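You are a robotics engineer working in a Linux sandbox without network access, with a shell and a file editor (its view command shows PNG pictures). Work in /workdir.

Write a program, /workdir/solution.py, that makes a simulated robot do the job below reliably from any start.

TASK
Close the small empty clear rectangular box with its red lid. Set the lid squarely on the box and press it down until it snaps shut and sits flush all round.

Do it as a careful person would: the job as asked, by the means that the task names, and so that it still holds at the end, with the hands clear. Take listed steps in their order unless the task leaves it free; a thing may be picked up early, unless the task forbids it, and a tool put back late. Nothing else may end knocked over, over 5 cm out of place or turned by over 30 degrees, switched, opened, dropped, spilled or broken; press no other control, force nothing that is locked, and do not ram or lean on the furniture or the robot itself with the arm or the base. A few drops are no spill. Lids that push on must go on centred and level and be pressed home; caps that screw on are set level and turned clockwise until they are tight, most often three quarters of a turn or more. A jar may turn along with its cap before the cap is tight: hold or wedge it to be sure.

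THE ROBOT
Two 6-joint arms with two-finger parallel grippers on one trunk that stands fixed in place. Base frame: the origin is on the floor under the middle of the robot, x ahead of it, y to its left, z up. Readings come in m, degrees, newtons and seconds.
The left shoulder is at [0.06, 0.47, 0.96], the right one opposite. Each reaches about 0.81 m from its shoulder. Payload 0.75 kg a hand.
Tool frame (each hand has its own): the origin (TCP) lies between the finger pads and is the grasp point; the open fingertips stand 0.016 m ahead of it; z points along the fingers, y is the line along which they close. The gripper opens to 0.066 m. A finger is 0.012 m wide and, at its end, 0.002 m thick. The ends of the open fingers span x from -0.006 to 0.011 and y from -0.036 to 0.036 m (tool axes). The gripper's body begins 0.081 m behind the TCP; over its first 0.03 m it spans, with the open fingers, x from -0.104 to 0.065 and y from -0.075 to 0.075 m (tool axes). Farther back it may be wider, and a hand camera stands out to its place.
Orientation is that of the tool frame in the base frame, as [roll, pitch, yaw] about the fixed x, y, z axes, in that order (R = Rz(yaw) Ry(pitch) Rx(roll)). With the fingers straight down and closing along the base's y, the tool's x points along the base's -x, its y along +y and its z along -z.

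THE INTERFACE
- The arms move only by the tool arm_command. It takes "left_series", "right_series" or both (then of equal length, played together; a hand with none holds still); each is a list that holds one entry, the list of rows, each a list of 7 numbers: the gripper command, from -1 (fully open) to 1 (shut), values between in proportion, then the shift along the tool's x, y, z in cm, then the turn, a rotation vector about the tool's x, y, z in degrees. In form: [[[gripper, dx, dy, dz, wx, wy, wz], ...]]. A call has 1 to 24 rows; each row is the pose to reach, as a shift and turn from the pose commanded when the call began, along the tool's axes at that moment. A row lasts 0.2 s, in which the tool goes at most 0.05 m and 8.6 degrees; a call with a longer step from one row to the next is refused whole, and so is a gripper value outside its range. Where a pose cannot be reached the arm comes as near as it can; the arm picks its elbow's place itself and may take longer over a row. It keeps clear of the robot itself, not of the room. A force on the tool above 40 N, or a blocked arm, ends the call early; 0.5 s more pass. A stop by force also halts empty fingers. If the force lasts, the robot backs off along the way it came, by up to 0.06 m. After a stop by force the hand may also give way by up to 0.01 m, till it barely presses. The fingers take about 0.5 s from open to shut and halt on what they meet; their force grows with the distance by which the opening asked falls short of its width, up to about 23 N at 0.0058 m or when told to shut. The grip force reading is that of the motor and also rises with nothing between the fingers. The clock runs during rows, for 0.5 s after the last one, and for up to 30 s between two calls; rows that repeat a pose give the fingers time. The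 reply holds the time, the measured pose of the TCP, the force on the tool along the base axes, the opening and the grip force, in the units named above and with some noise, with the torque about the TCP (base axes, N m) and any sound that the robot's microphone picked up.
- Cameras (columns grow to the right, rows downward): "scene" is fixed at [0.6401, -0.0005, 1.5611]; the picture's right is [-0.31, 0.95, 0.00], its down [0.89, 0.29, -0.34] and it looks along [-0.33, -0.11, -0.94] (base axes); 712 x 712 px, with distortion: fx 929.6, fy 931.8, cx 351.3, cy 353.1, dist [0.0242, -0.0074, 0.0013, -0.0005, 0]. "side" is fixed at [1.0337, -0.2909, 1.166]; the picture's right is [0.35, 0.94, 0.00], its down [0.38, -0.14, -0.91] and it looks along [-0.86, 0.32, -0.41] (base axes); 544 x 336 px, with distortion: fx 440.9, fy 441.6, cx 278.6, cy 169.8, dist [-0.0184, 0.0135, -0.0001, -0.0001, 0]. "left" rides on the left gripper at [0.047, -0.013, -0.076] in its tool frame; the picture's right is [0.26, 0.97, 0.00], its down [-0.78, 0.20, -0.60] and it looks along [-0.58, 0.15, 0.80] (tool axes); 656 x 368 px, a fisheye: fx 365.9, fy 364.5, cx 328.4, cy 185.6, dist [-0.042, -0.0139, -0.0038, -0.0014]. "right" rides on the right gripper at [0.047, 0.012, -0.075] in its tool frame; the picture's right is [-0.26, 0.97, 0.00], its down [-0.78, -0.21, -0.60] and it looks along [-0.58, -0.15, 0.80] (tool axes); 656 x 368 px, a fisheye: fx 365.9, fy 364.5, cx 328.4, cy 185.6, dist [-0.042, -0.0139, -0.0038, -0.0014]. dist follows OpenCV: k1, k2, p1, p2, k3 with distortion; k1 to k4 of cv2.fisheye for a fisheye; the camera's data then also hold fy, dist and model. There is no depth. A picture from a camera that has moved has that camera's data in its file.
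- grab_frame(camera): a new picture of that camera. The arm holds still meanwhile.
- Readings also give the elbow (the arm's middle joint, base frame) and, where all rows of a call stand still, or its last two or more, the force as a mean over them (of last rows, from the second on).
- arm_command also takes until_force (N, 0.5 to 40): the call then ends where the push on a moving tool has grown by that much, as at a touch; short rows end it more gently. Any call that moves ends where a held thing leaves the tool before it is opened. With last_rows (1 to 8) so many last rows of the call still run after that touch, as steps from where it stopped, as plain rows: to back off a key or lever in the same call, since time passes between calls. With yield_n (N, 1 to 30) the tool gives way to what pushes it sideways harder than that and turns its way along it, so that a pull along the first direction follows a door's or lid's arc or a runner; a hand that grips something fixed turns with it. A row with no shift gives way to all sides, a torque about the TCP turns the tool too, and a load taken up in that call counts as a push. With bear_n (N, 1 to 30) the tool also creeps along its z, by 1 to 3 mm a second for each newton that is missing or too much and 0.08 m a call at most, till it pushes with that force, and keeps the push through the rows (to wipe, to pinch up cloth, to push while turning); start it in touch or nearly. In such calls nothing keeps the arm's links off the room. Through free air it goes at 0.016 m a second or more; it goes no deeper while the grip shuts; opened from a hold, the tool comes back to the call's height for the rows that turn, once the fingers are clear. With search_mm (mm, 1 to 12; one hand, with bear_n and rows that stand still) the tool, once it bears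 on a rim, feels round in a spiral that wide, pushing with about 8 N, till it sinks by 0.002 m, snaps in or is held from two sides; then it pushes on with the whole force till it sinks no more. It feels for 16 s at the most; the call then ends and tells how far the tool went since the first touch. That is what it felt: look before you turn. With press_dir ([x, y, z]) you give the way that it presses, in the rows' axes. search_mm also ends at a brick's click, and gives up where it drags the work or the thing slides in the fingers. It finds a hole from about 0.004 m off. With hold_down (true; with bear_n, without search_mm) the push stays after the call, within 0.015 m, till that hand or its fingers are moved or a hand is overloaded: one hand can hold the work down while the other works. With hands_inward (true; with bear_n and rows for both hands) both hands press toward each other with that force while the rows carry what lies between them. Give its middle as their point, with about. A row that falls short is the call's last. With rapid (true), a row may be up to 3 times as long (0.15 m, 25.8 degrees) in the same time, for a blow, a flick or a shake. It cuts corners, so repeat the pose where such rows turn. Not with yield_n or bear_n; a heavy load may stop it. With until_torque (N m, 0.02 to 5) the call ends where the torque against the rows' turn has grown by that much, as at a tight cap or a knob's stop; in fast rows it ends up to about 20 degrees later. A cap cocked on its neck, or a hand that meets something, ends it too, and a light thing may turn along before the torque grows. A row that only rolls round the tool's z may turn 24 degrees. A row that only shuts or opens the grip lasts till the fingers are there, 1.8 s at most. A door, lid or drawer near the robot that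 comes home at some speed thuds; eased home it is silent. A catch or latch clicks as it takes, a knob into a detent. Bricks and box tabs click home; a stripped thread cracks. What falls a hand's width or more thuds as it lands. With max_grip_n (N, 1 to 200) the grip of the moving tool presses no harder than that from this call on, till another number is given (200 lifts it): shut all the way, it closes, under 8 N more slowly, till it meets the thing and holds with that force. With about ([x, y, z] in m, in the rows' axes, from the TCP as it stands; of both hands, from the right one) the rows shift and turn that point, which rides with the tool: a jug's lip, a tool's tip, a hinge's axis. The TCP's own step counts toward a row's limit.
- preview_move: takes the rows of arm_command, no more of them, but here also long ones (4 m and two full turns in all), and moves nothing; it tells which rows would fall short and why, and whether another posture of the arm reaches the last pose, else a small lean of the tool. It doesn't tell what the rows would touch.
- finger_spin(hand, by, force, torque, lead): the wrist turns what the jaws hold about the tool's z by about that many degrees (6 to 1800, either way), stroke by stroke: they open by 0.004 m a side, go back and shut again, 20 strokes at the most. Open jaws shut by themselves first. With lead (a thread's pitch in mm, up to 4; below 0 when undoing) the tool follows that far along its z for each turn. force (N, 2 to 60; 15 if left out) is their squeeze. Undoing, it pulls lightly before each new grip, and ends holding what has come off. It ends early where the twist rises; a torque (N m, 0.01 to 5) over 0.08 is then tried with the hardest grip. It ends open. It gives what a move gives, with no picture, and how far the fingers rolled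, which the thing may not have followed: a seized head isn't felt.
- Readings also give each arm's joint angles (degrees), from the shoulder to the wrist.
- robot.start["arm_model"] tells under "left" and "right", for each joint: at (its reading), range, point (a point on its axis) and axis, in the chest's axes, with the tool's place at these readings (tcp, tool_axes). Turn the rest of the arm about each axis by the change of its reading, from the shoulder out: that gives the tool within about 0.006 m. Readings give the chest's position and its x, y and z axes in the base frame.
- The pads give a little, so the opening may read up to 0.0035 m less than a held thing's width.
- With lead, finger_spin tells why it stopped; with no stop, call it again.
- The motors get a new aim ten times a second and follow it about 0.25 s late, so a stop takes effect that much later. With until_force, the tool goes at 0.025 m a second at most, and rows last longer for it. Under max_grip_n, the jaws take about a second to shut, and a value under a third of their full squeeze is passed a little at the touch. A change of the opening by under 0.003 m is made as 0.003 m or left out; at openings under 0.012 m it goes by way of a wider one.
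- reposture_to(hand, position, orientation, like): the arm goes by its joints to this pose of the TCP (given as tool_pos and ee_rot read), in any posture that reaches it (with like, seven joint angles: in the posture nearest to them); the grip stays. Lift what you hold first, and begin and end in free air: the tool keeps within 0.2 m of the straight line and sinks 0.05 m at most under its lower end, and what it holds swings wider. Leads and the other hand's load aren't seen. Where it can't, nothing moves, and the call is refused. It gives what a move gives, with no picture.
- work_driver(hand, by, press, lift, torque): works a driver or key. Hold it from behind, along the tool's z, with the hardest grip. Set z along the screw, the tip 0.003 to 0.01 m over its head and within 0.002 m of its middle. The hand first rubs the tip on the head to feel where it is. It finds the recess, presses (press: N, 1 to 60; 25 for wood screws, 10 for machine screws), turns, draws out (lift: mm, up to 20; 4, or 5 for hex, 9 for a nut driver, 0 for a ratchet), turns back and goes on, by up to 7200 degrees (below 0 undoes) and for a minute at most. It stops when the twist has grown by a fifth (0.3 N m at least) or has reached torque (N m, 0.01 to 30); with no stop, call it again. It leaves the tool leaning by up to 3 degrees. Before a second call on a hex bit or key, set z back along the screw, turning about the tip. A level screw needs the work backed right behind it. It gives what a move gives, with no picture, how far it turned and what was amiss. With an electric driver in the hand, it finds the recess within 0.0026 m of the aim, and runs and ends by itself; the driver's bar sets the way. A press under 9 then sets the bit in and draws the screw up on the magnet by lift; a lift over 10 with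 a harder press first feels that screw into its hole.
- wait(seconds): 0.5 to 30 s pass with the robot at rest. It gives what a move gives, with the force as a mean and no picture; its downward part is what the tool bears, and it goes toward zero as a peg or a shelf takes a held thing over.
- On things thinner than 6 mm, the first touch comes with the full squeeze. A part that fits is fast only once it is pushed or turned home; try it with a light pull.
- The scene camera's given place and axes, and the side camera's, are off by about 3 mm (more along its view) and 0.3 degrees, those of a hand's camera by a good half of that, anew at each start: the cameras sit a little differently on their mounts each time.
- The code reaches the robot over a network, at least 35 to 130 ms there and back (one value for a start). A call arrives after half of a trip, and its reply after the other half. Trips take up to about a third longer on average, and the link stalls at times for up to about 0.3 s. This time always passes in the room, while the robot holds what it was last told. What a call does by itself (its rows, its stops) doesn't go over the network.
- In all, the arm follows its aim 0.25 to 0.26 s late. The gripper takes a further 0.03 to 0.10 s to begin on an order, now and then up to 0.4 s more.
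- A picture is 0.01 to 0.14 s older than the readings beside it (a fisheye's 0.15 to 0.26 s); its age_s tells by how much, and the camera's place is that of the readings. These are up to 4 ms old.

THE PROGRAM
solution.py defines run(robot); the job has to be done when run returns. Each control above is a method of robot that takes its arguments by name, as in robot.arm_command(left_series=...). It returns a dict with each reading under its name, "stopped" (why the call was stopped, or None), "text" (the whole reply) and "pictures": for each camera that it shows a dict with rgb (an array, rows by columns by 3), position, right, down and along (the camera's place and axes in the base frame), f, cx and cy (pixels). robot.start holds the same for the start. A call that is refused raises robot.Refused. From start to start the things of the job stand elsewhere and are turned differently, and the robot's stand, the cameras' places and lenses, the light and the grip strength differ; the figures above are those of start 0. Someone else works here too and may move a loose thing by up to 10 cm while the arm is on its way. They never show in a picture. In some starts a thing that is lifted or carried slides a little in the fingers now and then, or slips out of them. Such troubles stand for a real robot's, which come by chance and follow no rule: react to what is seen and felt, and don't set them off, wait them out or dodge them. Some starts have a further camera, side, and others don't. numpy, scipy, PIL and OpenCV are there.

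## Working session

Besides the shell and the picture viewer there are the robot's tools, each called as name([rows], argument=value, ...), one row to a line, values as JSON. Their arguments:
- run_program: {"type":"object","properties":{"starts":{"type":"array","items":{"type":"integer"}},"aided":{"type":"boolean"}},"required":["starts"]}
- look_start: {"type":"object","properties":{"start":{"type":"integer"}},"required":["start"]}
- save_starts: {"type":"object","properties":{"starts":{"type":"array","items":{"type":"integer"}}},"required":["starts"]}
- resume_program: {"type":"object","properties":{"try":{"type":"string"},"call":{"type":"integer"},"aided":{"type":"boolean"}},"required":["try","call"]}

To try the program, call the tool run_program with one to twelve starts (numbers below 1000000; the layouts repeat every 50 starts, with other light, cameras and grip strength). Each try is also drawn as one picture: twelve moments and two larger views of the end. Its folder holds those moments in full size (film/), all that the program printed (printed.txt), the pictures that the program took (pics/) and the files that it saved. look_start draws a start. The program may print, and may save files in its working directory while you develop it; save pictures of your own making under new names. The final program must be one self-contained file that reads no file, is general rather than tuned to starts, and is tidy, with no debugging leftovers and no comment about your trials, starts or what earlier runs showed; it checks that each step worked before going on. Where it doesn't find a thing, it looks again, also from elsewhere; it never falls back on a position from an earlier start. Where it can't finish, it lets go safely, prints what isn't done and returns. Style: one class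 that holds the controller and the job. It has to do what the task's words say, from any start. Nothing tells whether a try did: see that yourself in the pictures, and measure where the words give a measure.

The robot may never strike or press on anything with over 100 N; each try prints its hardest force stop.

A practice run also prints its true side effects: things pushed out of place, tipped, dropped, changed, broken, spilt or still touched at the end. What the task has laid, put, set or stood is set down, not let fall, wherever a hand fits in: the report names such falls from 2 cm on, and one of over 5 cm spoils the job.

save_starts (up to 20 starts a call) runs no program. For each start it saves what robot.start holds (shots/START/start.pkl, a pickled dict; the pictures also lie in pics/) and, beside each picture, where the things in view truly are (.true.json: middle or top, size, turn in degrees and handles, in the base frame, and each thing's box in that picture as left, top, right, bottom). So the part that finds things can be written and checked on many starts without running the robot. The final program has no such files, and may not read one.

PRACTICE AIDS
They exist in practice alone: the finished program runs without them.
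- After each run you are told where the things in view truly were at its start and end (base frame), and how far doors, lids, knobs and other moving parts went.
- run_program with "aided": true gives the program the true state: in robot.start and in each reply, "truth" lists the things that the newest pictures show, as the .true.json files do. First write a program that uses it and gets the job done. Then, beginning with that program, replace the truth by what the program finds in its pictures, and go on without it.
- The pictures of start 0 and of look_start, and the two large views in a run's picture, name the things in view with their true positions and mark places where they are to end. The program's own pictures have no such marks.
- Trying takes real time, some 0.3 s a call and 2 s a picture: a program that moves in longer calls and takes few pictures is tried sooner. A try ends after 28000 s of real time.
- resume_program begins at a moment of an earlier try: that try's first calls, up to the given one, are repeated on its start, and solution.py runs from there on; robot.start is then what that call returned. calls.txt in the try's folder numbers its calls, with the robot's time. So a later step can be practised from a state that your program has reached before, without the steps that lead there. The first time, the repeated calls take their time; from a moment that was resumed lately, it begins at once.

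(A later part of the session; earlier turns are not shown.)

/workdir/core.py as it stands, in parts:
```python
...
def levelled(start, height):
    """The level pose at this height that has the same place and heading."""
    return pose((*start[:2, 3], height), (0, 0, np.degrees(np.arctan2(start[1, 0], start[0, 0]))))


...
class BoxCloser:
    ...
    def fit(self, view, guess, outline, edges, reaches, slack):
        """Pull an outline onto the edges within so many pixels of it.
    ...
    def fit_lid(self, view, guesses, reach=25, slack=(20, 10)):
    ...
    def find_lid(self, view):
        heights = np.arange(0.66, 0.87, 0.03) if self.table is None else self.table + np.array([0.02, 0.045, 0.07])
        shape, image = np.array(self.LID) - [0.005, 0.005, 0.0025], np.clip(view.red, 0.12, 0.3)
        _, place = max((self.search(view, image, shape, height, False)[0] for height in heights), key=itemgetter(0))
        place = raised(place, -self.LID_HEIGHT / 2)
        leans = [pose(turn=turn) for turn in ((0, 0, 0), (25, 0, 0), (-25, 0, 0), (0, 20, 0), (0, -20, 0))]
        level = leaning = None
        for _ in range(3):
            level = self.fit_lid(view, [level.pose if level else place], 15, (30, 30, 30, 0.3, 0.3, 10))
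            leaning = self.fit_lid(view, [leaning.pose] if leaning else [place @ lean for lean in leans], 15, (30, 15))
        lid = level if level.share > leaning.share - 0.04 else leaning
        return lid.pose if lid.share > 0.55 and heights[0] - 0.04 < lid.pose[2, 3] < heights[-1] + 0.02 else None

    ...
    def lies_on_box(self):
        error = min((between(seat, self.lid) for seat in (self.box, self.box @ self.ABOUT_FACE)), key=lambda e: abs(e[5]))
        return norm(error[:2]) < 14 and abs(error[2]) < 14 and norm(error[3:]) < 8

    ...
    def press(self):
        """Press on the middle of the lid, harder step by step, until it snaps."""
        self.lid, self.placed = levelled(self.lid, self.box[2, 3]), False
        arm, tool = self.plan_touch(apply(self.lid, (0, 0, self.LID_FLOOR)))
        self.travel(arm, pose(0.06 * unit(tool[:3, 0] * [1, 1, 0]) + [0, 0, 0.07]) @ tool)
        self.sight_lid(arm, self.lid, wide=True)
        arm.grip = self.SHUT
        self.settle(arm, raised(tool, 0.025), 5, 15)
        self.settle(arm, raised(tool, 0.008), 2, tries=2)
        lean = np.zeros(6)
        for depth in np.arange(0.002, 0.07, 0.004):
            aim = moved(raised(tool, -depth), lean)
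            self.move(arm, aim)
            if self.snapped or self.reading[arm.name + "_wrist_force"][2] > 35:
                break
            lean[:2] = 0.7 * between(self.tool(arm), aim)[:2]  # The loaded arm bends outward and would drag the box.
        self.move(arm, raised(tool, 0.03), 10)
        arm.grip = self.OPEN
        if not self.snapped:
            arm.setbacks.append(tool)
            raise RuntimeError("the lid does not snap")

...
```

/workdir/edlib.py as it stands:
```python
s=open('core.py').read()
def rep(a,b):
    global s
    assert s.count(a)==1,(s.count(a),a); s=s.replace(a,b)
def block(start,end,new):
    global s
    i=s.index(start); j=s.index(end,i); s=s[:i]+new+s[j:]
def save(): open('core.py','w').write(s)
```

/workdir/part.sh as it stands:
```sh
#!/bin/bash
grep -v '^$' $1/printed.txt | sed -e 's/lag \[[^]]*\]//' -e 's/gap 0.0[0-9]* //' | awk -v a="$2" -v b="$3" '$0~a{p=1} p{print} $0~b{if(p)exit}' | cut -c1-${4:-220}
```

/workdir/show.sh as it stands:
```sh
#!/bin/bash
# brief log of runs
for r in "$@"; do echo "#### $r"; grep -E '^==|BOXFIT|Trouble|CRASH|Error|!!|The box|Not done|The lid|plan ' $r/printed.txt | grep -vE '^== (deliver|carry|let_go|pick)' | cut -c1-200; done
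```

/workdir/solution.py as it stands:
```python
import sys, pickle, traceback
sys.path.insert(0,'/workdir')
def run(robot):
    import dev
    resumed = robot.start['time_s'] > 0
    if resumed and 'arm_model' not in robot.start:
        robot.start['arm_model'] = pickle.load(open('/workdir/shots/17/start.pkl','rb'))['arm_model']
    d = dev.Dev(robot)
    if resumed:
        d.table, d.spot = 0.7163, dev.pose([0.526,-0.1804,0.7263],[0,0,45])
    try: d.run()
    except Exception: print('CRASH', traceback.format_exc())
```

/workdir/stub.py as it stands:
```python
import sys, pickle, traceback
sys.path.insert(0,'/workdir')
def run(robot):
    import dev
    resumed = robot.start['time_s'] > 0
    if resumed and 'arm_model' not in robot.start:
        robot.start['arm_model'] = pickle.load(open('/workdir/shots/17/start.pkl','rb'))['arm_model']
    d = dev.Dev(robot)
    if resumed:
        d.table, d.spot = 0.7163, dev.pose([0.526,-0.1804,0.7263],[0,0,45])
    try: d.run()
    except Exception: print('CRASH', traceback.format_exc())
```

```bash
cd /workdir && cat >> stub.py <<'EOF'
    print('\n'*3000)
EOF
cp stub.py solution.py; ./show.sh runs/025_start17;  ./part.sh runs/025_start17 '^== take call' '^== put' 200 | grep -v '     cal' | head -60; ./part.sh runs/025_start17 'BOXFIT.*near' '^== press' 200 | grep -v 'lid scene'
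```

```text
#### runs/025_start17
== survey call 0 t 79.2
  plan 17.6 right [ 0.4374 -0.0145  0.7613] rpy [ 11.8 -25.2  86.8] 10 7.5 s
== take call 1 t 79.2 right [ 0.4374 -0.0145  0.7613] rpy [ 11.8 -25.2  86.8] 10 -0.0024294140073555237 0.002
Trouble: the lid is not where it was
== recover call 4 t 95.6
== survey call 6 t 102.5
  plan 13.2 right [ 0.4377 -0.0118  0.7624] rpy [ 10.2 -19.9  88. ] 10 10.4 s
== take call 7 t 102.5 right [ 0.4377 -0.0118  0.7624] rpy [ 10.2 -19.9  88. ] 10 -0.001560113774971117 0.002
== hand_over call 28 t 143.2 right [0.4037 0.036  0.8383] rpy [  0. -10. 100.] left 10
== take call 34 t 151.2 left [0.4038 0.0363 0.8372] rpy [ -0.1   9.7 -80.3] 10 0.001 0.0015
== put call 58 t 187.5 left [0.3654 0.0935 0.7683] rpy [  0.    0.  -54.7]
  BOXFIT left wide share 0.95 d [-3.4  2.3  3.5  1.2  1.1  0.7] rel [  7.4   2.9  65.9   0.5 -13.7  -0.2] true [ 6.2  1.7 70.5] yaw 0.0 tilt 12
  BOXFIT left near share 0.93 d [ 0.3  0.3  0.6  0.1 -0.3  0.2] rel [ 18.7   1.6  54.9  -1.  -10.   -0.7] true [15.8 -0.4 56.5] yaw 0.0 tilt 11
== survey call 79 t 220.2
== press call 82 t 225.5
   !! 93 heard: snap
== survey call 94 t 246.0
The lid snapped, but is not seen to sit flush.
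== take call 1 t 79.2 right [ 0.4374 -0.0145  0.7613] rpy [ 11.8 -25.2  86.8] 10 -0.0024294140073555237 0.002
    2 r err [-2.3 -4.2 -3.5 -1.1  0.4 -0.3] q [ 27.  27.  84.  39.  68. -76.] F [-15.7, -9.8, 0.4]   box [0.37, 0.093, 0.75] 126.0 t0 lid [0.443, -0.013, 0.77] -92.0 t22
    3 r err [-3.  -3.8 -1.4 -1.3  0.   0.3] q [ 27.  41.  89.  46.  53. -92.] F [-11.9, -6.6, 6.1]   box [0.37, 0.093, 0.75] 126.0 t0 lid [0.443, -0.013, 0.77] -92.0 t22
  [4] lid right share 0.99 [ 0.4679 -0.014   0.7794] rpy [ 14.9 -22.2  79.9] d [30.5  0.6 18.1 -2.6  3.2 -5.7]  box [0.37, 0.093, 0.75] 126.0 t0 lid [0.443, -0.013, 0.77] -92.0 t22
Trouble: the lid is not where it was
== recover call 4 t 95.6
    5 r err [-4.1 -3.6 -3.9 -0.7  0.1  0.3] q [ 27.  26.  85.  38.  68. -76.] F [-2.4, -0.6, -10.0]   box [0.37, 0.093, 0.75] 126.0 t0 lid [0.443, -0.013, 0.77] -92.0 t22
    6 r err [-3.9 -1.8  5.  -0.  -0.9  0. ] q [  4. -18. 115.  -0.  82.   4.] F [14.8, 0.4, 5.8]   box [0.37, 0.093, 0.75] 126.0 t0
== survey call 6 t 102.5
  [7] lid scene share 0.71 [ 0.4351 -0.0106  0.7453] rpy [ 0.1  0.  92.2] d [-2.9  1.4 -7.5 -0.   0.1 -0.8]  box [0.37, 0.093, 0.75] 126.0 t0
  [7] lid scene share 0.96 [ 0.4377 -0.0118  0.7622] rpy [ 10.2 -19.8  88.1] d [-0.3  0.2  9.4 19.6 10.3 -3.1]  box [0.37, 0.093, 0.75] 126.0 t0
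  [7] lid scene share 0.71 [ 0.4351 -0.0106  0.7453] rpy [ 0.3  0.1 92.2] d [-0.   0.  -0.  -0.   0.1 -0. ]  box [0.37, 0.093, 0.75] 126.0 t0
  [7] lid scene share 0.96 [ 0.4377 -0.0118  0.7621] rpy [ 10.2 -19.8  88. ] d [-0. -0. -0.  0.  0. -0.]  box [0.37, 0.093, 0.75] 126.0 t0
  [7] lid scene share 0.71 [ 0.435  -0.0106  0.7452] rpy [ 0.4  0.1 92.2] d [-0.  -0.  -0.1 -0.   0.1  0. ]  box [0.37, 0.093, 0.75] 126.0 t0
  [7] lid scene share 0.97 [ 0.4377 -0.0118  0.7624] rpy [ 10.2 -19.9  88. ] d [ 0.  -0.   0.2  0.1  0.  -0. ]  box [0.37, 0.093, 0.75] 126.0 t0
  box [0.3654 0.0935 0.7683] rpy [  0.    0.  125.3]
== pick call 7 t 102.5
  plan 13.2 right [ 0.4377 -0.0118  0.7624] rpy [ 10.2 -19.9  88. ] 10 10.4 s
== take call 7 t 102.5 right [ 0.4377 -0.0118  0.7624] rpy [ 10.2 -19.9  88. ] 10 -0.001560113774971117 0.002
    8 r err [-2.7 -4.2 -4.1 -1.1  0.2 -0.3] q [ 29.  28.  80.  32.  69. -70.] F [-14.9, -9.8, -0.5]   box [0.37, 0.093, 0.75] 126.0 t0 lid [0.443, -0.013, 0.77] -92.0 t22
    9 r err [-1.7 -6.  -3.3 -0.8 -0.3 -0.3] q [ 29.  40.  87.  39.  53. -83.] F [2.4, 1.6, 5.6]   box [0.37, 0.093, 0.75] 126.0 t0 lid [0.443, -0.013, 0.77] -92.0 t22
  [10] lid right share 0.99 [ 0.4641 -0.0119  0.7789] rpy [ 15.  -22.5  80. ] d [26.4 -0.  16.5  3.   4.1 -6.3]  box [0.37, 0.093, 0.75] 126.0 t0 lid [0.443, -0.013, 0.77] -92.0 t22
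    11 r err [-2.7 -6.9 -4.6 -1.2  0.   0.2] q [ 29.  46.  84.  45.  52. -83.] F [-14.6, -7.1, 5.7]  
    12 r err [ 0.5 -2.4 -1.6 -0.5 -0.4  0.1] q [ 29.  46.  83.  46.  52. -83.] F [-15.1, -9.8, 5.2]  
  [13] lid right share 0.97 [ 0.4376 -0.012   0.7624] rpy [ 10.2 -19.6  87.8] d [-0.1 -0.1 -0.  -0.3  0.  -0.2]  box [0.37, 0.093, 0.75] 126.0 t0 lid [0.443, -0.013, 0.77] -92.0 t22
    15 r err [ 2.9 -0.2  0.2 -0.3 -0.5  0.1] q [ 30.  49.  81.  46.  50. -82.] F [-15.3, -9.7, 6.4]  
    16 r err [-2.9 -1.2 -0.8 -0.2  0.4 -0.1] q [ 30.  48.  83.  47.  50. -82.] F [17.7, 9.8, -9.7]  
    17 r err [-3.6  1.2 -0.6  0.1  0.3  0.1] q [ 30.  48.  82.  47.  50. -83.] F [-11.8, -7.0, 6.5]  
    18 r err [0.6 2.1 0.1 0.3 0.  0.2] q [ 30.  49.  81.  47.  51. -83.] F [-16.1, -8.5, 5.3]  
    19 r err [-0.4  0.9 -0.5 -0.   0.2  0. ] q [ 30.  49.  82.  47.  51. -82.] F [16.8, 11.4, -8.5]  
  [20] lid right share 0.99 [ 0.4376 -0.0121  0.7624] rpy [ 10.3 -19.9  88. ] d [-0.1 -0.3  0.  -0.   0.1  0. ]  box [0.37, 0.093, 0.75] 126.0 t0 lid [0.443, -0.013, 0.77] -92.0 t22
    21 r err [ 0.6 -1.  -0.3 -0.2 -0.2 -0.1] q [ 31.  49.  81.  47.  50. -82.] F [-15.8, -10.3, 6.1]  
    22 r err [ 0.7 -0.3 -0.3 -0.2 -0.3 -0.1] q [ 31.  49.  81.  47.  50. -82.] F [0.9, -1.8, 4.5]  
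    23 r err [-0.3 -0.1  0.1 -0.  -0.1  0.1] q [ 31.  49.  80.  46.  51. -81.] F [-16.4, -10.9, 5.6]   box [0.37, 0.093, 0.75] 126.0 t0 lid [0.443, -0.013, 0.77] -92.0 t22
    24 r err [ 2.3 -0.3  0.2 -0.  -0.1 -0. ] q [ 31.  50.  79.  46.  51. -80.] F [-15.7, -10.6, 6.2]   box [0.37, 0.093, 0.75] 126.0 t0 lid [0.443, -0.013, 0.77] -92.0 t22
  [26] lid right share 0.88 [ 0.4386 -0.0094  0.7625] rpy [ 10.1 -19.8  89.1] d [-1.6 -0.6 -0.7 -0.1  0.2  1.1]  box [0.37, 0.094, 0.75] 126.0 t0 lid [0.444, -0.011, 0.77] -90.0 t22
  held: tip front [-82.1  -0.1  -4.1] rot [ -0.6 -10.3  -0.9] gap 0.049
    27 r err [-3.3 -1.4 -3.1 -0.2  0.5  0.1] q [ 32.  48.  80.  46.  52. -79.] F [7.8, 5.0, -10.1]  
== deliver call 27 t 143.2 right
  [28] lid right share 0.90 [ 0.435  -0.0111  0.7741] rpy [ 10.9 -19.5  89.2] d [-0.2 -0.2 -0.1 -0.1  0.3  0.2]  box [0.37, 0.094, 0.75] 126.0 t0 lid [0.44, -0.012, 0.781] -90.0 t22
  held: tip front [-81.9  -0.2  -4.2] rot [ -0.9 -10.4  -0.9] gap 0.049
== hand_over call 28 t 143.2 right [0.4037 0.036  0.8383] rpy [  0. -10. 100.] left 10
== carry call 28 t 143.2 right [0.4037 0.036  0.8383] rpy [  0. -10. 100.]
    29 r err [-1.7  1.8  1.9 -0.1  0.1  0.2] q [ 37.  35.  84.  25.  50. -58.] F [16.7, 10.8, -5.6]   box [0.37, 0.094, 0.75] 126.0 t0 lid [0.439, -0.01, 0.849] -91.0 t9
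  [30] lid right share 0.91 [ 0.4339 -0.0091  0.8403] rpy [-0.1 -9.9 89.3] d [ 0.7  0.3  0.3  0.  -0.2 -0. ]  box [0.37, 0.094, 0.75] 126.0 t0 lid [0.439, -0.01, 0.849] -91.0 t9
  held: tip front [-82.2   0.5  -4.4] rot [ -0.7 -10.3  -1. ] gap 0.049
    31 r err [-2.3 -0.7 -2.3 -0.3  0.3 -0.2] q [ 42.  40.  74.  25.  56. -62.] F [-17.1, -14.6, 0.8]   box [0.37, 0.094, 0.75] 126.0 t0 lid [0.409, 0.036, 0.837] -81.0 t4
  [32] lid right share 0.62 [0.4001 0.0344 0.8328] rpy [  2.5  -7.3 101.3] d [-1.7 -0.9 -3.  -2.9  1.7  1.9]  box [0.37, 0.094, 0.75] 126.0 t0 lid [0.409, 0.036, 0.837] -81.0 t4
  held: tip front [-81.    0.7  -5.1] rot [ -3.3 -12.9  -2.3] gap 0.049
  [33] lid scene share 0.77 [0.4054 0.0362 0.8324] rpy [ 0.6 -4.7 98.7] d [ 5.3  1.7 -0.4 -2.2 -2.3 -2.8]  box [0.37, 0.094, 0.75] 126.0 t0 lid [0.409, 0.036, 0.837] -81.0 t4
    34 r err [-0.3  0.2 -0.8 -0.3  0.1 -0.2] q [ 41.  39.  77.  28.  52. -67.] F [15.4, 13.2, -5.5]  
== take call 34 t 151.2 left [0.4038 0.0363 0.8372] rpy [ -0.1   9.7 -80.3] 10 0.001 0.0015
    35 l err [ 1.2  1.9 -8.2  1.  -0.   0.3] q [ 47.  27.  77.  -1.  77. -33.] F [-11.2, 12.7, -1.2]   box [0.37, 0.094, 0.75] 126.0 t0 lid [0.406, 0.037, 0.844] -79.0 t7
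    36 l err [ 1.5  1.7 -5.4  0.8 -0.2  0. ] q [ 47.  27.  77.  -1.  76. -33.] F [9.1, -8.5, -2.6]   box [0.37, 0.094, 0.75] 126.0 t0 lid [0.406, 0.037, 0.844] -79.0 t7
  [37] lid left share 0.95 [0.4134 0.0477 0.8314] rpy [  1.8   9.6 -76.1] d [ 9.6 11.4 -5.8  0.3 -1.8  3.8]  box [0.37, 0.094, 0.75] 126.0 t0 lid [0.406, 0.037, 0.844] -79.0 t7
    38 l err [ 1.1  1.7 -4.1  0.9  0.1 -0. ] q [ 46.  27.  87.  -2.  65. -30.] F [-1.1, -0.2, 3.6]  
    39 l err [ 1.   2.4 -4.1  0.6 -0.  -0. ] q [ 46.  27.  88.  -2.  65. -30.] F [13.7, -12.9, -2.3]  
    40 l err [-0.   0.5 -0.4  0.3 -0.1 -0. ] q [ 46.  26.  87.  -2.  65. -30.] F [1.6, 0.2, -7.8]  
  [41] lid left share 0.95 [0.4067 0.0333 0.8372] rpy [ -0.1   9.7 -80.2] d [ 2.9 -3.   0.   0.   0.   0. ]  box [0.37, 0.094, 0.75] 126.0 t0 lid [0.407, 0.036, 0.845] -79.0 t7
    43 l err [ 0.9 -1.   1.8 -0.3 -0.4 -0.1] q [ 46.  29.  87.  -1.  62. -30.] F [-3.4, 3.7, 3.7]  
  BOXFIT left near share 0.93 d [ 0.3  0.3  0.6  0.1 -0.3  0.2] rel [ 18.7   1.6  54.9  -1.  -10.   -0.7] true [15.8 -0.4 56.5] yaw 0.0 tilt 11
    68 l err [ 0.9 -0.1  4.3 -0.4 -0.2 -0. ] q [ 50.  17. 126.  -3.  18.   2.] F [8.4, -9.0, -0.2]  
    69 l err [ 1.2 -2.5  1.2 -0.1 -0.3 -0.2] q [ 50.  17. 125.  -4.  18.   3.] F [-7.3, 8.5, 2.9]  
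    70 l err [ 0.9 -0.2 -0.1  0.1 -0.2  0. ] q [ 50.  17. 126.  -4.  18.   4.] F [7.2, -8.8, -0.6]  
    71 l err [-0.4  2.5 -1.3  0.5  0.   0.3] q [ 50.  20. 126.  -6.  15.   5.] F [2.6, -3.2, 6.8]  
    72 l err [ 0.7  1.4  0.4  0.1 -0.1  0.3] q [ 50.  20. 126.  -5.  15.   4.] F [-0.6, 1.8, -2.4]  
    73 l err [-0.  -0.3  1.4  0.  -0.2  0.1] q [ 51.  22. 123.  -5.  16.   5.] F [-6.8, 7.2, 2.8]   box [0.371, 0.09, 0.75] 127.0 t0 lid [0.369, 0.092, 0.799] -53.0 t10
    74 l err [-0.4 -3.5  1.8 -0.7  0.  -0.4] q [ 51.  26. 113.  -3.  34.   2.] F [-6.0, 7.6, 3.4]  
    75 l err [-0.6 -2.3  1.1 -0.5  0.2 -0.7] q [ 51.  26. 113.  -3.  34.   4.] F [-5.3, 7.8, 4.6]   box [0.372, 0.088, 0.75] 128.0 t0 lid [0.372, 0.088, 0.782] -51.0 t1
    76 l err [ 1.6 -0.3  0.6 -0.4  0.4  0.7] q [ 50.  26. 113.  -2.  34.  -1.] F [-8.1, 8.7, 7.1]   box [0.371, 0.086, 0.75] 126.0 t0 lid [0.371, 0.086, 0.781] -55.0 t1
    77 l err [-0.7 -1.3  0.8 -0.5  0.4 -0.4] q [ 51.  26. 113.  -2.  34.   1.] F [-8.2, 11.2, 5.8]   box [0.37, 0.086, 0.75] 126.0 t0 lid [0.371, 0.085, 0.781] -53.0 t1
== let_go call 77 t 216.4 left
    79 l err [-0.8 -0.9 -2.5  0.   0.4 -0.1] q [ 51.  22. 117.  -2.  35.   1.] F [7.2, -10.7, -8.7]   box [0.371, 0.086, 0.75] 126.0 t0 lid [0.371, 0.085, 0.781] -54.0 t0
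== survey call 79 t 220.2
    80 l err [-1.7  0.2 -0.3  0.   0.6 -0.6] q [ 50.   6. 107.  -1.  61.  -1.] F [0.5, 0.3, -9.8]   box [0.371, 0.086, 0.75] 126.0 t0 lid [0.371, 0.085, 0.781] -54.0 t0
    81 l err [-0.2 -5.   2.3 -1.6 -0.7 -1.1] q [  4. -17. 115.   2.  81.   2.] F [11.2, -2.0, 1.9]   box [0.371, 0.086, 0.75] 126.0 t0 lid [0.371, 0.085, 0.781] -54.0 t0
== press call 82 t 225.5
```

```bash
cd /workdir && cat > ed11.py <<'EOF'
from edlib import *
rep('''        level = leaning = None
        for _ in range(3):
            level = self.fit_lid(view, [level.pose if level else place], 15, (30, 30, 30, 0.3, 0.3, 10))
            leaning = self.fit_lid(view, [leaning.pose] if leaning else [place @ lean for lean in leans], 15, (30, 15))
''','''        level = leaning = None
        for reach in (15, 15, 5):
            level = self.fit_lid(view, [level.pose if level else place], reach, (30, 30, 30, 0.3, 0.3, 10))
            guesses = [leaning.pose] * bool(leaning) + [level.pose @ lean for lean in leans]
            leaning = self.fit_lid(view, guesses, reach, (30, 15))
''') if False else None
rep('''        level = leaning = None
        for _ in range(3):
            level = self.fit_lid(view, [level.pose if level else place], 15, (30, 30, 30, 0.3, 0.3, 10))
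            leaning = self.fit_lid(view, [leaning.pose] if leaning else [place @ lean for lean in leans], 15, (30, 15))
        lid = level if level.share > leaning.share - 0.04 else leaning
''','''        level, leaning = [], []
        for fits, guesses, slack in ((level, [place], (30, 30, 30, 0.3, 0.3, 10)), (leaning, [place @ t for t in leans], (30, 15))):
            for _ in range(3):
                fits.append(self.fit_lid(view, [fits[-1].pose] if fits else guesses, 15, slack))
        level, leaning = level[-1], max(leaning[::-1], key=lambda fit: fit.share)
        lid = level if level.share > leaning.share - 0.04 else leaning
''')
rep("return norm(error[:2]) < 14 and","return norm(error[:2]) < 20 and")
rep('''        self.lid, self.placed = levelled(self.lid, self.box[2, 3]), False
''','''        self.lid = self.box = levelled(self.lid, self.box[2, 3])
        self.placed = False
''')
save()
EOF
python3 ed11.py && python3 -c "import core"
```

```text
(no output)
```

run_program(starts=[101,105,108,110,114,115,117,118,120,122,127,128], aided=true)

```text
start 101: the program ran to its end; ended at 100 s after 59 calls; force stops 0; side effects: none; picture: runs/026_start101/film.png
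truly, at the start (base frame, m): sample box middle [0.439, -0.046, 0.75], turned 126.0 degrees; lid middle [0.53, -0.177, 0.738], turned -135.0 degrees; storage box middle [0.494, 0.416, 0.788], turned -129.0 degrees
truly, at the end (base frame, m): sample box middle [0.435, -0.04, 0.75], turned 125.0 degrees; storage box middle [0.494, 0.416, 0.788], turned -129.0 degrees; cord lock middle [0.45, 0.697, 0.73], turned -53.0 degrees; plastic dish middle [0.399, 0.724, 0.739], turned -135.0 degrees; burred cord lock middle [0.423, 0.72, 0.73], turned -87.0 degrees; cord lock middle [0.456, 0.712, 0.73], turned -173.0 degrees; black cord lock plunger middle [0.356, 0.744, 0.73], slid to -0.0 (shut 0.0, open 0.003); cord lock without plunger middle [0.399, 0.741, 0.73], turned -95.0 degrees; cord lock middle [0.36, 0.75, 0.73], turned -125.0 degrees; cord lock middle [0.456, 0.728, 0.73], turned 5.0 degrees; cord lock middle [0.383, 0.755, 0.73], turned 15.0 degrees; cord lock middle [0.453, 0.745, 0.73], turned -145.0 degrees; cord lock middle [0.422, 0.756, 0.73], turned -165.0 degrees; burred cord lock middle [0.444, 0.76, 0.73], turned -105.0 degrees; cord lock middle [0.397, 0.781, 0.73], turned 65.0 degrees
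truly, parts that move: black cord lock plunger slides from 0 (shut) to 3 (open) mm: -0 at the start, -0 to -0 on the way, -0 at the end; kitchen scale tare button slides from 0 (shut) to 2 (open) mm: -0 at the start, -0 to -0 on the way, -0 at the end

start 105: the program ran to its end; ended at 105 s after 58 calls; force stops 0; side effects: none; picture: runs/026_start105/film.png
truly, at the start (base frame, m): sample box middle [0.396, -0.027, 0.75], turned -31.0 degrees; lid middle [0.495, -0.141, 0.738], turned -135.0 degrees; kitchen scale tare button middle [0.692, -0.043, 0.739], slid to -0.0 (shut 0.0, open 0.002)
truly, at the end (base frame, m): sample box middle [0.403, -0.031, 0.75], turned -32.0 degrees; storage box middle [0.458, 0.451, 0.788], turned -129.0 degrees; cord lock middle [0.414, 0.732, 0.73], turned -53.0 degrees; plastic dish middle [0.364, 0.759, 0.739], turned -135.0 degrees; burred cord lock middle [0.387, 0.755, 0.73], turned -87.0 degrees; cord lock middle [0.42, 0.747, 0.73], turned -173.0 degrees; cord lock middle [0.421, 0.764, 0.73], turned 5.0 degrees; cord lock without plunger middle [0.363, 0.776, 0.73], turned -95.0 degrees; cord lock middle [0.325, 0.785, 0.73], turned -125.0 degrees
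truly, parts that move: kitchen scale tare button slides from 0 (shut) to 2 (open) mm: -0 at the start, -0 to -0 on the way, -0 at the end

start 108: the program ran to its end; ended at 146 s after 87 calls; force stops 0; side effects: none; picture: runs/026_start108/film.png
truly, at the start (base frame, m): sample box middle [0.395, 0.026, 0.75], turned -36.0 degrees; lid middle [0.53, -0.177, 0.738], turned -135.0 degrees; storage box middle [0.493, 0.416, 0.788], turned -129.0 degrees; kitchen scale middle [0.75, 0.021, 0.729], turned -45.0 degrees; kitchen scale tare button middle [0.728, -0.078, 0.739], slid to -0.0 (shut 0.0, open 0.002)
truly, at the end (base frame, m): sample box middle [0.401, 0.021, 0.75], turned -37.0 degrees; storage box middle [0.493, 0.416, 0.788], turned -129.0 degrees; plastic dish middle [0.399, 0.724, 0.739], turned -135.0 degrees
truly, parts that move: kitchen scale tare button slides from 0 (shut) to 2 (open) mm: -0 at the start, -0 to -0 on the way, -0 at the end; black cord lock plunger slides from 0 (shut) to 3 (open) mm: -0 at the start, -0 to -0 on the way, -0 at the end

start 110: the program ran to its end; ended at 105 s after 65 calls; force stops 0; side effects: none; picture: runs/026_start110/film.png
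truly, at the start (base frame, m): sample box middle [0.346, 0.156, 0.75], turned -89.0 degrees; lid middle [0.495, -0.141, 0.738], turned -135.0 degrees; storage box middle [0.458, 0.451, 0.788], turned -129.0 degrees; kitchen scale middle [0.714, 0.057, 0.729], turned -45.0 degrees
truly, at the end (base frame, m): sample box middle [0.35, 0.159, 0.75], turned -89.0 degrees; storage box middle [0.458, 0.451, 0.788], turned -129.0 degrees; lid middle [0.35, 0.159, 0.779], turned -89.0 degrees; plastic dish middle [0.364, 0.759, 0.739], turned -135.0 degrees
truly, parts that move: black cord lock plunger slides from 0 (shut) to 3 (open) mm: -0 at the start, -0 to -0 on the way, -0 at the end; kitchen scale tare button slides from 0 (shut) to 2 (open) mm: -0 at the start, -0 to -0 on the way, -0 at the end

start 114: the program ran to its end; ended at 46 s after 13 calls; force stops 0; side effects: none; picture: runs/026_start114/film.png
truly, at the start (base frame, m): sample box middle [0.336, 0.082, 0.75], turned -13.0 degrees; lid middle [0.35, -0.1, 0.738], turned 180.0 degrees; kitchen scale tare button middle [0.559, -0.17, 0.739], slid to -0.0 (shut 0.0, open 0.002); sanding block middle [0.6, -0.265, 0.735], turned -178.0 degrees; rubber stamp middle [0.575, -0.345, 0.759], turned 180.0 degrees
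truly, at the end (base frame, m): sample box middle [0.336, 0.082, 0.75], turned -13.0 degrees; rubber stamp middle [0.575, -0.345, 0.759], turned 180.0 degrees; ink pad middle [0.605, -0.445, 0.728], turned -90.0 degrees; sanding block middle [0.6, -0.265, 0.735], turned -178.0 degrees; lid middle [0.35, -0.1, 0.738], turned 180.0 degrees
truly, parts that move: kitchen scale tare button slides from 0 (shut) to 2 (open) mm: -0 at the start, -0 to -0 on the way, -0 at the end

start 115: the program ran to its end; ended at 216 s after 138 calls; force stops 0; side effects: none; picture: runs/026_start115/film.png
truly, at the start (base frame, m): sample box middle [0.419, 0.07, 0.75], turned 152.0 degrees; lid middle [0.53, -0.177, 0.738], turned -135.0 degrees; storage box middle [0.494, 0.416, 0.788], turned -129.0 degrees
truly, at the end (base frame, m): sample box middle [0.444, 0.061, 0.75], turned 152.0 degrees; storage box middle [0.494, 0.416, 0.788], turned -129.0 degrees; burred cord lock plunger middle [0.377, 0.667, 0.73], slid to -0.0 (shut 0.0, open 0.003); burred cord lock middle [0.373, 0.673, 0.73], turned -50.0 degrees; plastic dish middle [0.399, 0.724, 0.739], turned -135.0 degrees; black cord lock plunger middle [0.356, 0.744, 0.73], slid to -0.0 (shut 0.0, open 0.003); cord lock middle [0.36, 0.75, 0.73], turned -125.0 degrees
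truly, parts that move: burred cord lock plunger slides from 0 (shut) to 3 (open) mm: -0 at the start, -0 to -0 on the way, -0 at the end; black cord lock plunger slides from 0 (shut) to 3 (open) mm: -0 at the start, -0 to -0 on the way, -0 at the end; kitchen scale tare button slides from 0 (shut) to 2 (open) mm: -0 at the start, -0 to -0 on the way, -0 at the end

start 117: the program ran to its end; ended at 140 s after 82 calls; force stops 0; side effects: none; picture: runs/026_start117/film.png
truly, at the start (base frame, m): sample box middle [0.37, 0.093, 0.75], turned 126.0 degrees; lid middle [0.53, -0.177, 0.738], turned -135.0 degrees; storage box middle [0.494, 0.416, 0.788], turned -129.0 degrees; kitchen scale tare button middle [0.728, -0.078, 0.739], slid to -0.0 (shut 0.0, open 0.002)
truly, at the end (base frame, m): sample box middle [0.373, 0.082, 0.75], turned 125.0 degrees; storage box middle [0.494, 0.416, 0.788], turned -129.0 degrees; plastic dish middle [0.399, 0.724, 0.739], turned -135.0 degrees; lid middle [0.373, 0.082, 0.779], turned -55.0 degrees
truly, parts that move: kitchen scale tare button slides from 0 (shut) to 2 (open) mm: -0 at the start, -0 to -0 on the way, -0 at the end; black cord lock plunger slides from 0 (shut) to 3 (open) mm: -0 at the start, -0 to -0 on the way, -0 at the end

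start 118: the program ran to its end; ended at 150 s after 89 calls; force stops 0; side effects: none; picture: runs/026_start118/film.png
truly, at the start (base frame, m): sample box middle [0.397, 0.093, 0.75], turned 150.0 degrees; storage box middle [0.458, 0.451, 0.788], turned -129.0 degrees; lid middle [0.495, -0.141, 0.738], turned -135.0 degrees; kitchen scale middle [0.714, 0.057, 0.729], turned -45.0 degrees
truly, at the end (base frame, m): sample box middle [0.405, 0.081, 0.75], turned 149.0 degrees; storage box middle [0.458, 0.451, 0.788], turned -129.0 degrees; lid middle [0.405, 0.081, 0.779], turned -31.0 degrees
truly, parts that move: black cord lock plunger slides from 0 (shut) to 3 (open) mm: -0 at the start, -0 to -0 on the way, -0 at the end; kitchen scale tare button slides from 0 (shut) to 2 (open) mm: -0 at the start, -0 to -0 on the way, -0 at the end

start 120: the program ran to its end; ended at 143 s after 84 calls; force stops 0; side effects: none; picture: runs/026_start120/film.png
truly, at the start (base frame, m): sample box middle [0.39, 0.107, 0.75], turned 179.0 degrees; lid middle [0.53, -0.177, 0.738], turned -135.0 degrees; storage box middle [0.494, 0.416, 0.788], turned -129.0 degrees; kitchen scale tare button middle [0.728, -0.078, 0.739], slid to -0.0 (shut 0.0, open 0.002)
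truly, at the end (base frame, m): sample box middle [0.399, 0.105, 0.75], turned 178.0 degrees; storage box middle [0.494, 0.416, 0.788], turned -129.0 degrees; lid middle [0.399, 0.105, 0.779], turned -2.0 degrees
truly, parts that move: kitchen scale tare button slides from 0 (shut) to 2 (open) mm: -0 at the start, -0 to -0 on the way, -0 at the end

start 122: the program ran to its end; ended at 230 s after 134 calls; force stops 0; side effects: none; picture: runs/026_start122/film.png
truly, at the start (base frame, m): sample box middle [0.415, 0.105, 0.75], turned 164.0 degrees; lid middle [0.53, -0.106, 0.738], turned -135.0 degrees; storage box middle [0.494, 0.486, 0.788], turned -129.0 degrees
truly, at the end (base frame, m): sample box middle [0.424, 0.103, 0.75], turned 166.0 degrees; storage box middle [0.494, 0.486, 0.788], turned -129.0 degrees; lid middle [0.424, 0.103, 0.779], turned -14.0 degrees
truly, parts that move: kitchen scale tare button slides from 0 (shut) to 2 (open) mm: -0 at the start, -0 to -0 on the way, -0 at the end

start 127: the program ran to its end; ended at 116 s after 67 calls; force stops 0; side effects: none; picture: runs/026_start127/film.png
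truly, at the start (base frame, m): sample box middle [0.359, 0.059, 0.75], turned -51.0 degrees; lid middle [0.53, -0.106, 0.738], turned -135.0 degrees
truly, at the end (base frame, m): sample box middle [0.354, 0.066, 0.75], turned -53.0 degrees; storage box middle [0.494, 0.486, 0.788], turned -129.0 degrees; cord lock middle [0.45, 0.767, 0.73], turned -53.0 degrees
truly, parts that move: kitchen scale tare button slides from 0 (shut) to 2 (open) mm: -0 at the start, -0 to -0 on the way, -0 at the end

start 128: the program ran to its end; ended at 148 s after 92 calls; force stops 0; side effects: none; picture: runs/026_start128/film.png
truly, at the start (base frame, m): sample box middle [0.418, 0.185, 0.75], turned -42.0 degrees; lid middle [0.53, -0.106, 0.738], turned -135.0 degrees; storage box middle [0.493, 0.487, 0.788], turned -129.0 degrees
truly, at the end (base frame, m): sample box middle [0.424, 0.175, 0.75], turned -42.0 degrees; storage box middle [0.493, 0.487, 0.788], turned -129.0 degrees; lid middle [0.424, 0.175, 0.779], turned -42.0 degrees
truly, parts that move: kitchen scale tare button slides from 0 (shut) to 2 (open) mm: -0 at the start, -0 to -0 on the way, -0 at the end
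```

```bash
cd /workdir && ./show.sh runs/026_start* | grep -v '^== survey'
```

```text
#### runs/026_start101
  plan 2.4 right [ 0.5333 -0.1761  0.7262] rpy [ 0.  0. 45.] 18 0.2 s
== take call 3 t 6.5 right [ 0.5333 -0.1761  0.7262] rpy [ 0.  0. 45.] 18 0.0 0.003
== put call 18 t 28.8 right [ 0.4406 -0.0452  0.7682] rpy [  0.    0.  126.3]
  BOXFIT right wide share 0.92 d [ 2.2 -1.5  0.4 -0.8  0.3 -1.1] rel [ -0.6   1.6  67.4  -1.  -10.8   1.4] true [-3.8  1.5 69.5] yaw 1.0 tilt 12
  BOXFIT right near share 0.90 d [-0.6  0.5 -0.2 -0.3 -0.2 -0.3] rel [ 8.6 -0.8 51.8 -0.3 -8.3  0.4] true [ 6.4  0.4 52.5] yaw 0.0 tilt 9
== press call 45 t 74.5
   !! 55 heard: snap
The box is shut.
#### runs/026_start105
  plan 4.3 right [ 0.4887 -0.1377  0.7255] rpy [ 0.   0.  44.7] 14 2.8 s
== take call 3 t 6.6 right [ 0.4887 -0.1377  0.7255] rpy [ 0.   0.  44.7] 14 0.0 0.003
== put call 18 t 31.1 right [ 0.3917 -0.0225  0.7675] rpy [  0.    0.  -31.1]
  BOXFIT right wide share 0.95 d [-5.1  1.3  1.6 -0.1  1.9 -0.3] rel [  4.9  -0.9  66.5   1.9 -13.4   0.2] true [ 3.6 -0.1 69.5] yaw 1.0 tilt 12
  BOXFIT right near share 0.93 d [-0.   0.5 -1.  -0.   0.5 -0.1] rel [ 15.    1.1  57.2   1.3 -10.7   0.4] true [12.8  2.  56.5] yaw 0.0 tilt 10
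== press call 45 t 79.9
   !! 54 heard: snap
The box is shut.
#### runs/026_start108
  plan 5.0 right [ 0.5285 -0.175   0.7275] rpy [ 0.   0.  44.9] 18 9.0 s
== take call 3 t 6.3 right [ 0.5285 -0.175   0.7275] rpy [ 0.   0.  44.9] 18 0.0 0.003
== hand_over call 20 t 36.3 right [0.45   0.     0.8395] rpy [  0.   0. 100.] left 18
== take call 31 t 52.9 left [ 0.4498 -0.0003  0.8379] rpy [ -0.   -0.2 -79.9] 18 0.001 0.0015
== put call 50 t 82.2 left [0.3922 0.0283 0.7695] rpy [  0.    0.  -36.4]
  BOXFIT left wide share 0.94 d [-1.3 -2.7  2.1 -1.1  0.7 -0.2] rel [ -1.9  -0.6  67.6   2.4 -10.   -0.2] true [-3.6 -0.2 68.5] yaw 0.0 tilt 10
  BOXFIT left near share 0.93 d [ 0.3 -0.2  0.8 -0.4  0.2  0.1] rel [ 9.8  0.2 52.4  1.3 -9.8  0.2] true [ 9.4  0.7 53.5] yaw 0.0 tilt 10
== press call 71 t 116.9
   !! 83 heard: snap
The box is shut.
#### runs/026_start110
  plan 1.5 right [ 0.4974 -0.1451  0.7313] rpy [ 0.   0.  44.5] 18 0.9 s
== take call 4 t 8.0 right [ 0.4974 -0.1451  0.7313] rpy [ 0.   0.  44.5] 18 0.0 0.003
== put call 20 t 31.9 right [0.3453 0.1551 0.7733] rpy [ 0.   0.  90.7]
  BOXFIT right wide share 0.97 d [ 1.9 -2.5  4.1  0.1 -0.2  0.2] rel [-0.3  1.2 61.3 -0.2 -9.2 -0.7] true [-4.   2.1 68.5] yaw -1.0 tilt 10
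  BOXFIT right near share 0.90 d [-0.2  0.3 -0.1  0.   0.5  0.2] rel [ 8.4  0.1 53.4 -1.6 -9.3 -0.4] true [ 6.  -0.1 55.5] yaw 0.0 tilt 10
== press call 50 t 80.5
   !! 61 heard: snap
The box is shut.
#### runs/026_start114
  plan inf 2.8 s
Trouble: no hand can bring the lid to the box
== recover call 3 t 6.3
  plan inf 2.6 s
Trouble: no hand can bring the lid to the box
== recover call 4 t 6.3
  plan inf 2.9 s
Trouble: no hand can bring the lid to the box
== recover call 5 t 6.3
  plan inf 2.9 s
Trouble: no hand can bring the lid to the box
== recover call 6 t 6.3
  plan inf 7.7 s
Trouble: no hand can bring the lid to the box
== recover call 7 t 6.3
  plan inf 2.8 s
Trouble: no hand can bring the lid to the box
== recover call 8 t 6.3
  plan inf 2.3 s
Trouble: no hand can bring the lid to the box
== recover call 9 t 6.3
  plan inf 2.5 s
Trouble: no hand can bring the lid to the box
== recover call 10 t 6.3
  plan inf 2.4 s
Trouble: no hand can bring the lid to the box
== recover call 11 t 6.3
  plan inf 1.6 s
Trouble: no hand can bring the lid to the box
== recover call 12 t 6.3
  plan inf 2.6 s
Trouble: no hand can bring the lid to the box
== recover call 13 t 6.3
Not done: the lid has not snapped onto the box.
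#### runs/026_start115
  plan 4.9 right [ 0.5294 -0.1721  0.7224] rpy [ 0.   0.  44.9] 18 10.1 s
== take call 3 t 6.8 right [ 0.5294 -0.1721  0.7224] rpy [ 0.   0.  44.9] 18 0.0 0.003
== hand_over call 22 t 37.9 right [ 0.4791 -0.0596  0.8344] rpy [  0.   0. 100.] left 18
== take call 33 t 54.4 left [ 0.4807 -0.0593  0.8346] rpy [  0.3  -0.1 -80.2] 18 0.001 0.0015
== put call 55 t 87.0 left [0.4199 0.0737 0.7644] rpy [  0.    0.  -27.6]
  BOXFIT left wide share 0.85 d [-1.1  4.1  0.9 -0.4 -0.6 -0.4] rel [ 4.6 -0.2 68.2 -0.1 -8.8  0.1] true [ 0.9  0.5 70.5] yaw 0.0 tilt 11
  BOXFIT left near share 0.87 d [ 0.6 -0.5 -0.3  0.2  0.3  0.4] rel [  8.1  -0.5  56.6  -0.2 -10.3  -0.2] true [ 7.2 -0.8 57.5] yaw 0.0 tilt 11
  plan 3.2 left [0.4292 0.07   0.7768] rpy [  7.7  -4.7 -28.6] 14 0.1 s
== take call 79 t 124.6 left [0.4292 0.07   0.7768] rpy [  7.7  -4.7 -28.6] 14 0.001 0.002
== put call 96 t 148.5 left [0.43   0.0678 0.7644] rpy [  0.    0.  -27.1]
  BOXFIT left wide share 0.94 d [ 8.4  5.   4.3  1.3 -1.9 -1. ] rel [-0.8 -4.  60.6 -3.8 -7.6  1.1] true [-0.8 -4.9 62.5] yaw 1.0 tilt 7
  BOXFIT left near share 0.92 d [-1.3  0.2  0.4 -0.3 -0.5 -0. ] rel [16.   2.7 51.6 -0.2 -8.5  0.4] true [15.1  3.5 50.5] yaw 0.0 tilt 8
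== press call 120 t 184.7
   !! 134 heard: snap
The lid snapped, but is not seen to sit flush.
#### runs/026_start117
  plan 8.0 right [ 0.5309 -0.1731  0.7347] rpy [ 0.   0.  45.2] 18 6.8 s
== take call 3 t 6.3 right [ 0.5309 -0.1731  0.7347] rpy [ 0.   0.  45.2] 18 0.0 0.003
== hand_over call 19 t 37.3 right [0.45   0.     0.8467] rpy [ 0.  0. 80.] left 10
== take call 28 t 50.5 left [ 0.4494 -0.0018  0.8469] rpy [   0.    -0.2 -100.1] 10 0.001 0.0015
== put call 47 t 79.4 left [0.3707 0.0947 0.7767] rpy [  0.    0.  -54.2]
  BOXFIT left wide share 0.93 d [-2.2  2.5  1.5  1.7  0.8  0.4] rel [  6.8   1.1  67.6  -0.6 -13.7  -0.8] true [ 8.  -0.9 68.5] yaw -1.0 tilt 10
  BOXFIT left near share 0.93 d [ 0.  -0.4  0.6 -0.1 -0.3  0.2] rel [18.6  0.8 52.8 -0.1 -9.  -0.1] true [16.6 -1.1 53.5] yaw 0.0 tilt 7
== press call 70 t 118.2
   !! 78 heard: snap
The box is shut.
#### runs/026_start118
  plan 5.8 right [ 0.4984 -0.1398  0.7277] rpy [ 0.  0. 45.] 18 13.8 s
== take call 3 t 6.4 right [ 0.4984 -0.1398  0.7277] rpy [ 0.  0. 45.] 18 0.0 0.003
== hand_over call 20 t 37.4 right [0.45   0.     0.8397] rpy [  0.   0. 100.] left 18
== take call 31 t 54.5 left [ 0.4501 -0.0004  0.8385] rpy [ -0.1  -0.3 -80. ] 18 0.001 0.0015
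== put call 49 t 83.0 left [0.3989 0.0952 0.7697] rpy [  0.    0.  -29.6]
  BOXFIT left wide share 0.84 d [-1.2 -0.4  3.5 -0.7  1.6 -0.4] rel [ -1.4  -3.2  65.3   2.7 -12.4   0. ] true [-1.7 -1.  68.5] yaw 0.0 tilt 10
  BOXFIT left near share 0.81 d [-0.3 -0.1 -0.9  0.   0.1  0. ] rel [ 10.9   0.6  58.2  -0.1 -10.4  -0. ] true [ 9.8  1.  56.5] yaw 0.0 tilt 9
== press call 74 t 122.8
   !! 85 heard: snap
The box is shut.
#### runs/026_start120
  plan 5.0 right [ 0.5274 -0.1811  0.7203] rpy [ 0.  0. 45.] 18 11.9 s
== take call 3 t 6.4 right [ 0.5274 -0.1811  0.7203] rpy [ 0.  0. 45.] 18 0.0 0.003
== hand_over call 18 t 33.6 right [ 0.4649 -0.05    0.8323] rpy [  0.   0. 100.] left 18
== take call 28 t 48.9 left [ 0.4657 -0.0507  0.8307] rpy [  0.   -0.3 -80.2] 18 0.001 0.0015
== put call 46 t 76.6 left [0.3874 0.1064 0.7623] rpy [ 0.   0.  -1.1]
  BOXFIT left wide share 0.97 d [ 1.6 -0.1  6.9  0.4 -0.7  0.5] rel [-2.5 -0.2 58.  -1.1 -8.8 -0.7] true [-4.  -0.  64.5] yaw -1.0 tilt 11
  BOXFIT left near share 0.92 d [-0.1  0.7  0.4  0.   0.1  0.1] rel [  9.8   0.9  52.7   0.3 -10.1  -0.1] true [ 9.   2.1 53.5] yaw 0.0 tilt 11
== press call 69 t 116.8
   !! 80 heard: snap
The box is shut.
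#### runs/026_start122
  plan 4.6 right [ 0.5276 -0.111   0.7216] rpy [ 0.   0.  44.9] 18 6.9 s
== take call 3 t 6.2 right [ 0.5276 -0.111   0.7216] rpy [ 0.   0.  44.9] 18 0.0 0.003
== hand_over call 19 t 34.7 right [ 0.4752 -0.0156  0.8336] rpy [  0. -10. 100.] left 18
   !! 20 stopped in row 7 (right hand): the held thing left the tool; the commanded pose is now the measured one
Trouble: the right arm was stopped: stopped in row 7 (right hand): the held thing left the tool; the commanded pose is now the measured one
== recover call 20 t 38.6
  plan 5.0 right [ 0.5298 -0.1063  0.7216] rpy [ 0.   0.  46.3] 18 11.7 s
== take call 25 t 47.5 right [ 0.5298 -0.1063  0.7216] rpy [ 0.   0.  46.3] 18 0.0 0.003
== hand_over call 41 t 75.2 right [ 0.4796 -0.0127  0.8336] rpy [ 0.  0. 80.] left 18
   !! 42 stopped in row 10 (right hand): the held thing left the tool; the commanded pose is now the measured one
Trouble: the right arm was stopped: stopped in row 10 (right hand): the held thing left the tool; the commanded pose is now the measured one
== recover call 42 t 79.3
  plan 5.4 right [ 0.5216 -0.1317  0.7216] rpy [ 0.   0.  45.3] 18 4.0 s
== take call 47 t 88.3 right [ 0.5216 -0.1317  0.7216] rpy [ 0.   0.  45.3] 18 0.0 0.003
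== hand_over call 62 t 113.1 right [0.45   0.     0.8336] rpy [  0. -10.  80.] left 18
== take call 70 t 124.2 left [0.4503 0.0012 0.8349] rpy [   0.4   10.4 -100.1] 18 0.001 0.0015
== put call 96 t 162.7 left [0.4137 0.1028 0.7636] rpy [  0.    0.  -15.8]
  BOXFIT left wide share 0.82 d [-2.3  1.3 -0.7  0.6 -0.4  1.1] rel [  2.5   1.5  74.6  -1.7 -10.   -0.7] true [-1.2  0.7 75.5] yaw 1.0 tilt 12
  BOXFIT left near share 0.87 d [ 0.4  0.1 -0.  -0.4  0.4 -0.2] rel [  8.9   0.2  55.2   1.2 -10.3  -0.1] true [ 7.   0.8 56.5] yaw 1.0 tilt 11
== press call 121 t 206.5
   !! 130 heard: snap
The lid snapped, but is not seen to sit flush.
#### runs/026_start127
  plan 2.2 right [ 0.5247 -0.1101  0.7291] rpy [ 0.   0.  44.9] 22 0.1 s
== take call 3 t 6.7 right [ 0.5247 -0.1101  0.7291] rpy [ 0.   0.  44.9] 22 0.0 0.003
Trouble: the lid is not where it was
== recover call 6 t 14.4
  plan 2.3 right [ 0.5246 -0.1101  0.7291] rpy [ 0.   0.  44.9] 22 0.1 s
== take call 9 t 19.6 right [ 0.5246 -0.1101  0.7291] rpy [ 0.   0.  44.9] 22 0.0 0.003
== put call 25 t 42.3 right [0.354  0.0565 0.7711] rpy [  0.    0.  128.9]
  BOXFIT right wide share 0.95 d [-0.5  1.9  3.6  2.3  0.7 -1.6] rel [-2.3  0.8 63.6  2.2 -5.1  1.8] true [-8.   1.1 69.5] yaw 1.0 tilt 9
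  BOXFIT right near share 0.81 d [-0.8  1.3  0.  -0.   0.5  0.1] rel [ 6.4 -0.3 54.7 -1.  -9.6 -0.1] true [ 3.  -1.  56.5] yaw -1.0 tilt 12
== press call 55 t 92.0
   !! 63 heard: snap
The box is shut.
#### runs/026_start128
  plan 9.3 right [ 0.5335 -0.1049  0.7308] rpy [ 0.   0.  44.9] 18 8.4 s
== take call 4 t 7.6 right [ 0.5335 -0.1049  0.7308] rpy [ 0.   0.  44.9] 18 0.0 0.003
== hand_over call 20 t 37.9 right [0.45   0.     0.8428] rpy [  0. -10. 100.] left 10
== take call 30 t 53.4 left [0.4508 0.0001 0.844 ] rpy [  0.2  10.1 -79.9] 10 0.001 0.0015
== put call 52 t 85.3 left [0.4221 0.1868 0.7728] rpy [  0.   0. -42.]
  BOXFIT left wide share 0.96 d [-2.4  0.1  4.9 -0.2 -0.5  0.7] rel [12.9  4.  61.2 -0.4 -9.1 -0.3] true [ 9.3  1.5 68.5] yaw 1.0 tilt 9
  BOXFIT left near share 1.00 d [ 0.6  0.3 -0.5  0.1 -0.   0.1] rel [ 20.7  -1.1  56.   -0.2 -10.   -0.3] true [17.5 -3.3 57.5] yaw 1.0 tilt 10
== press call 79 t 125.9
   !! 88 heard: snap
The box is shut.
```

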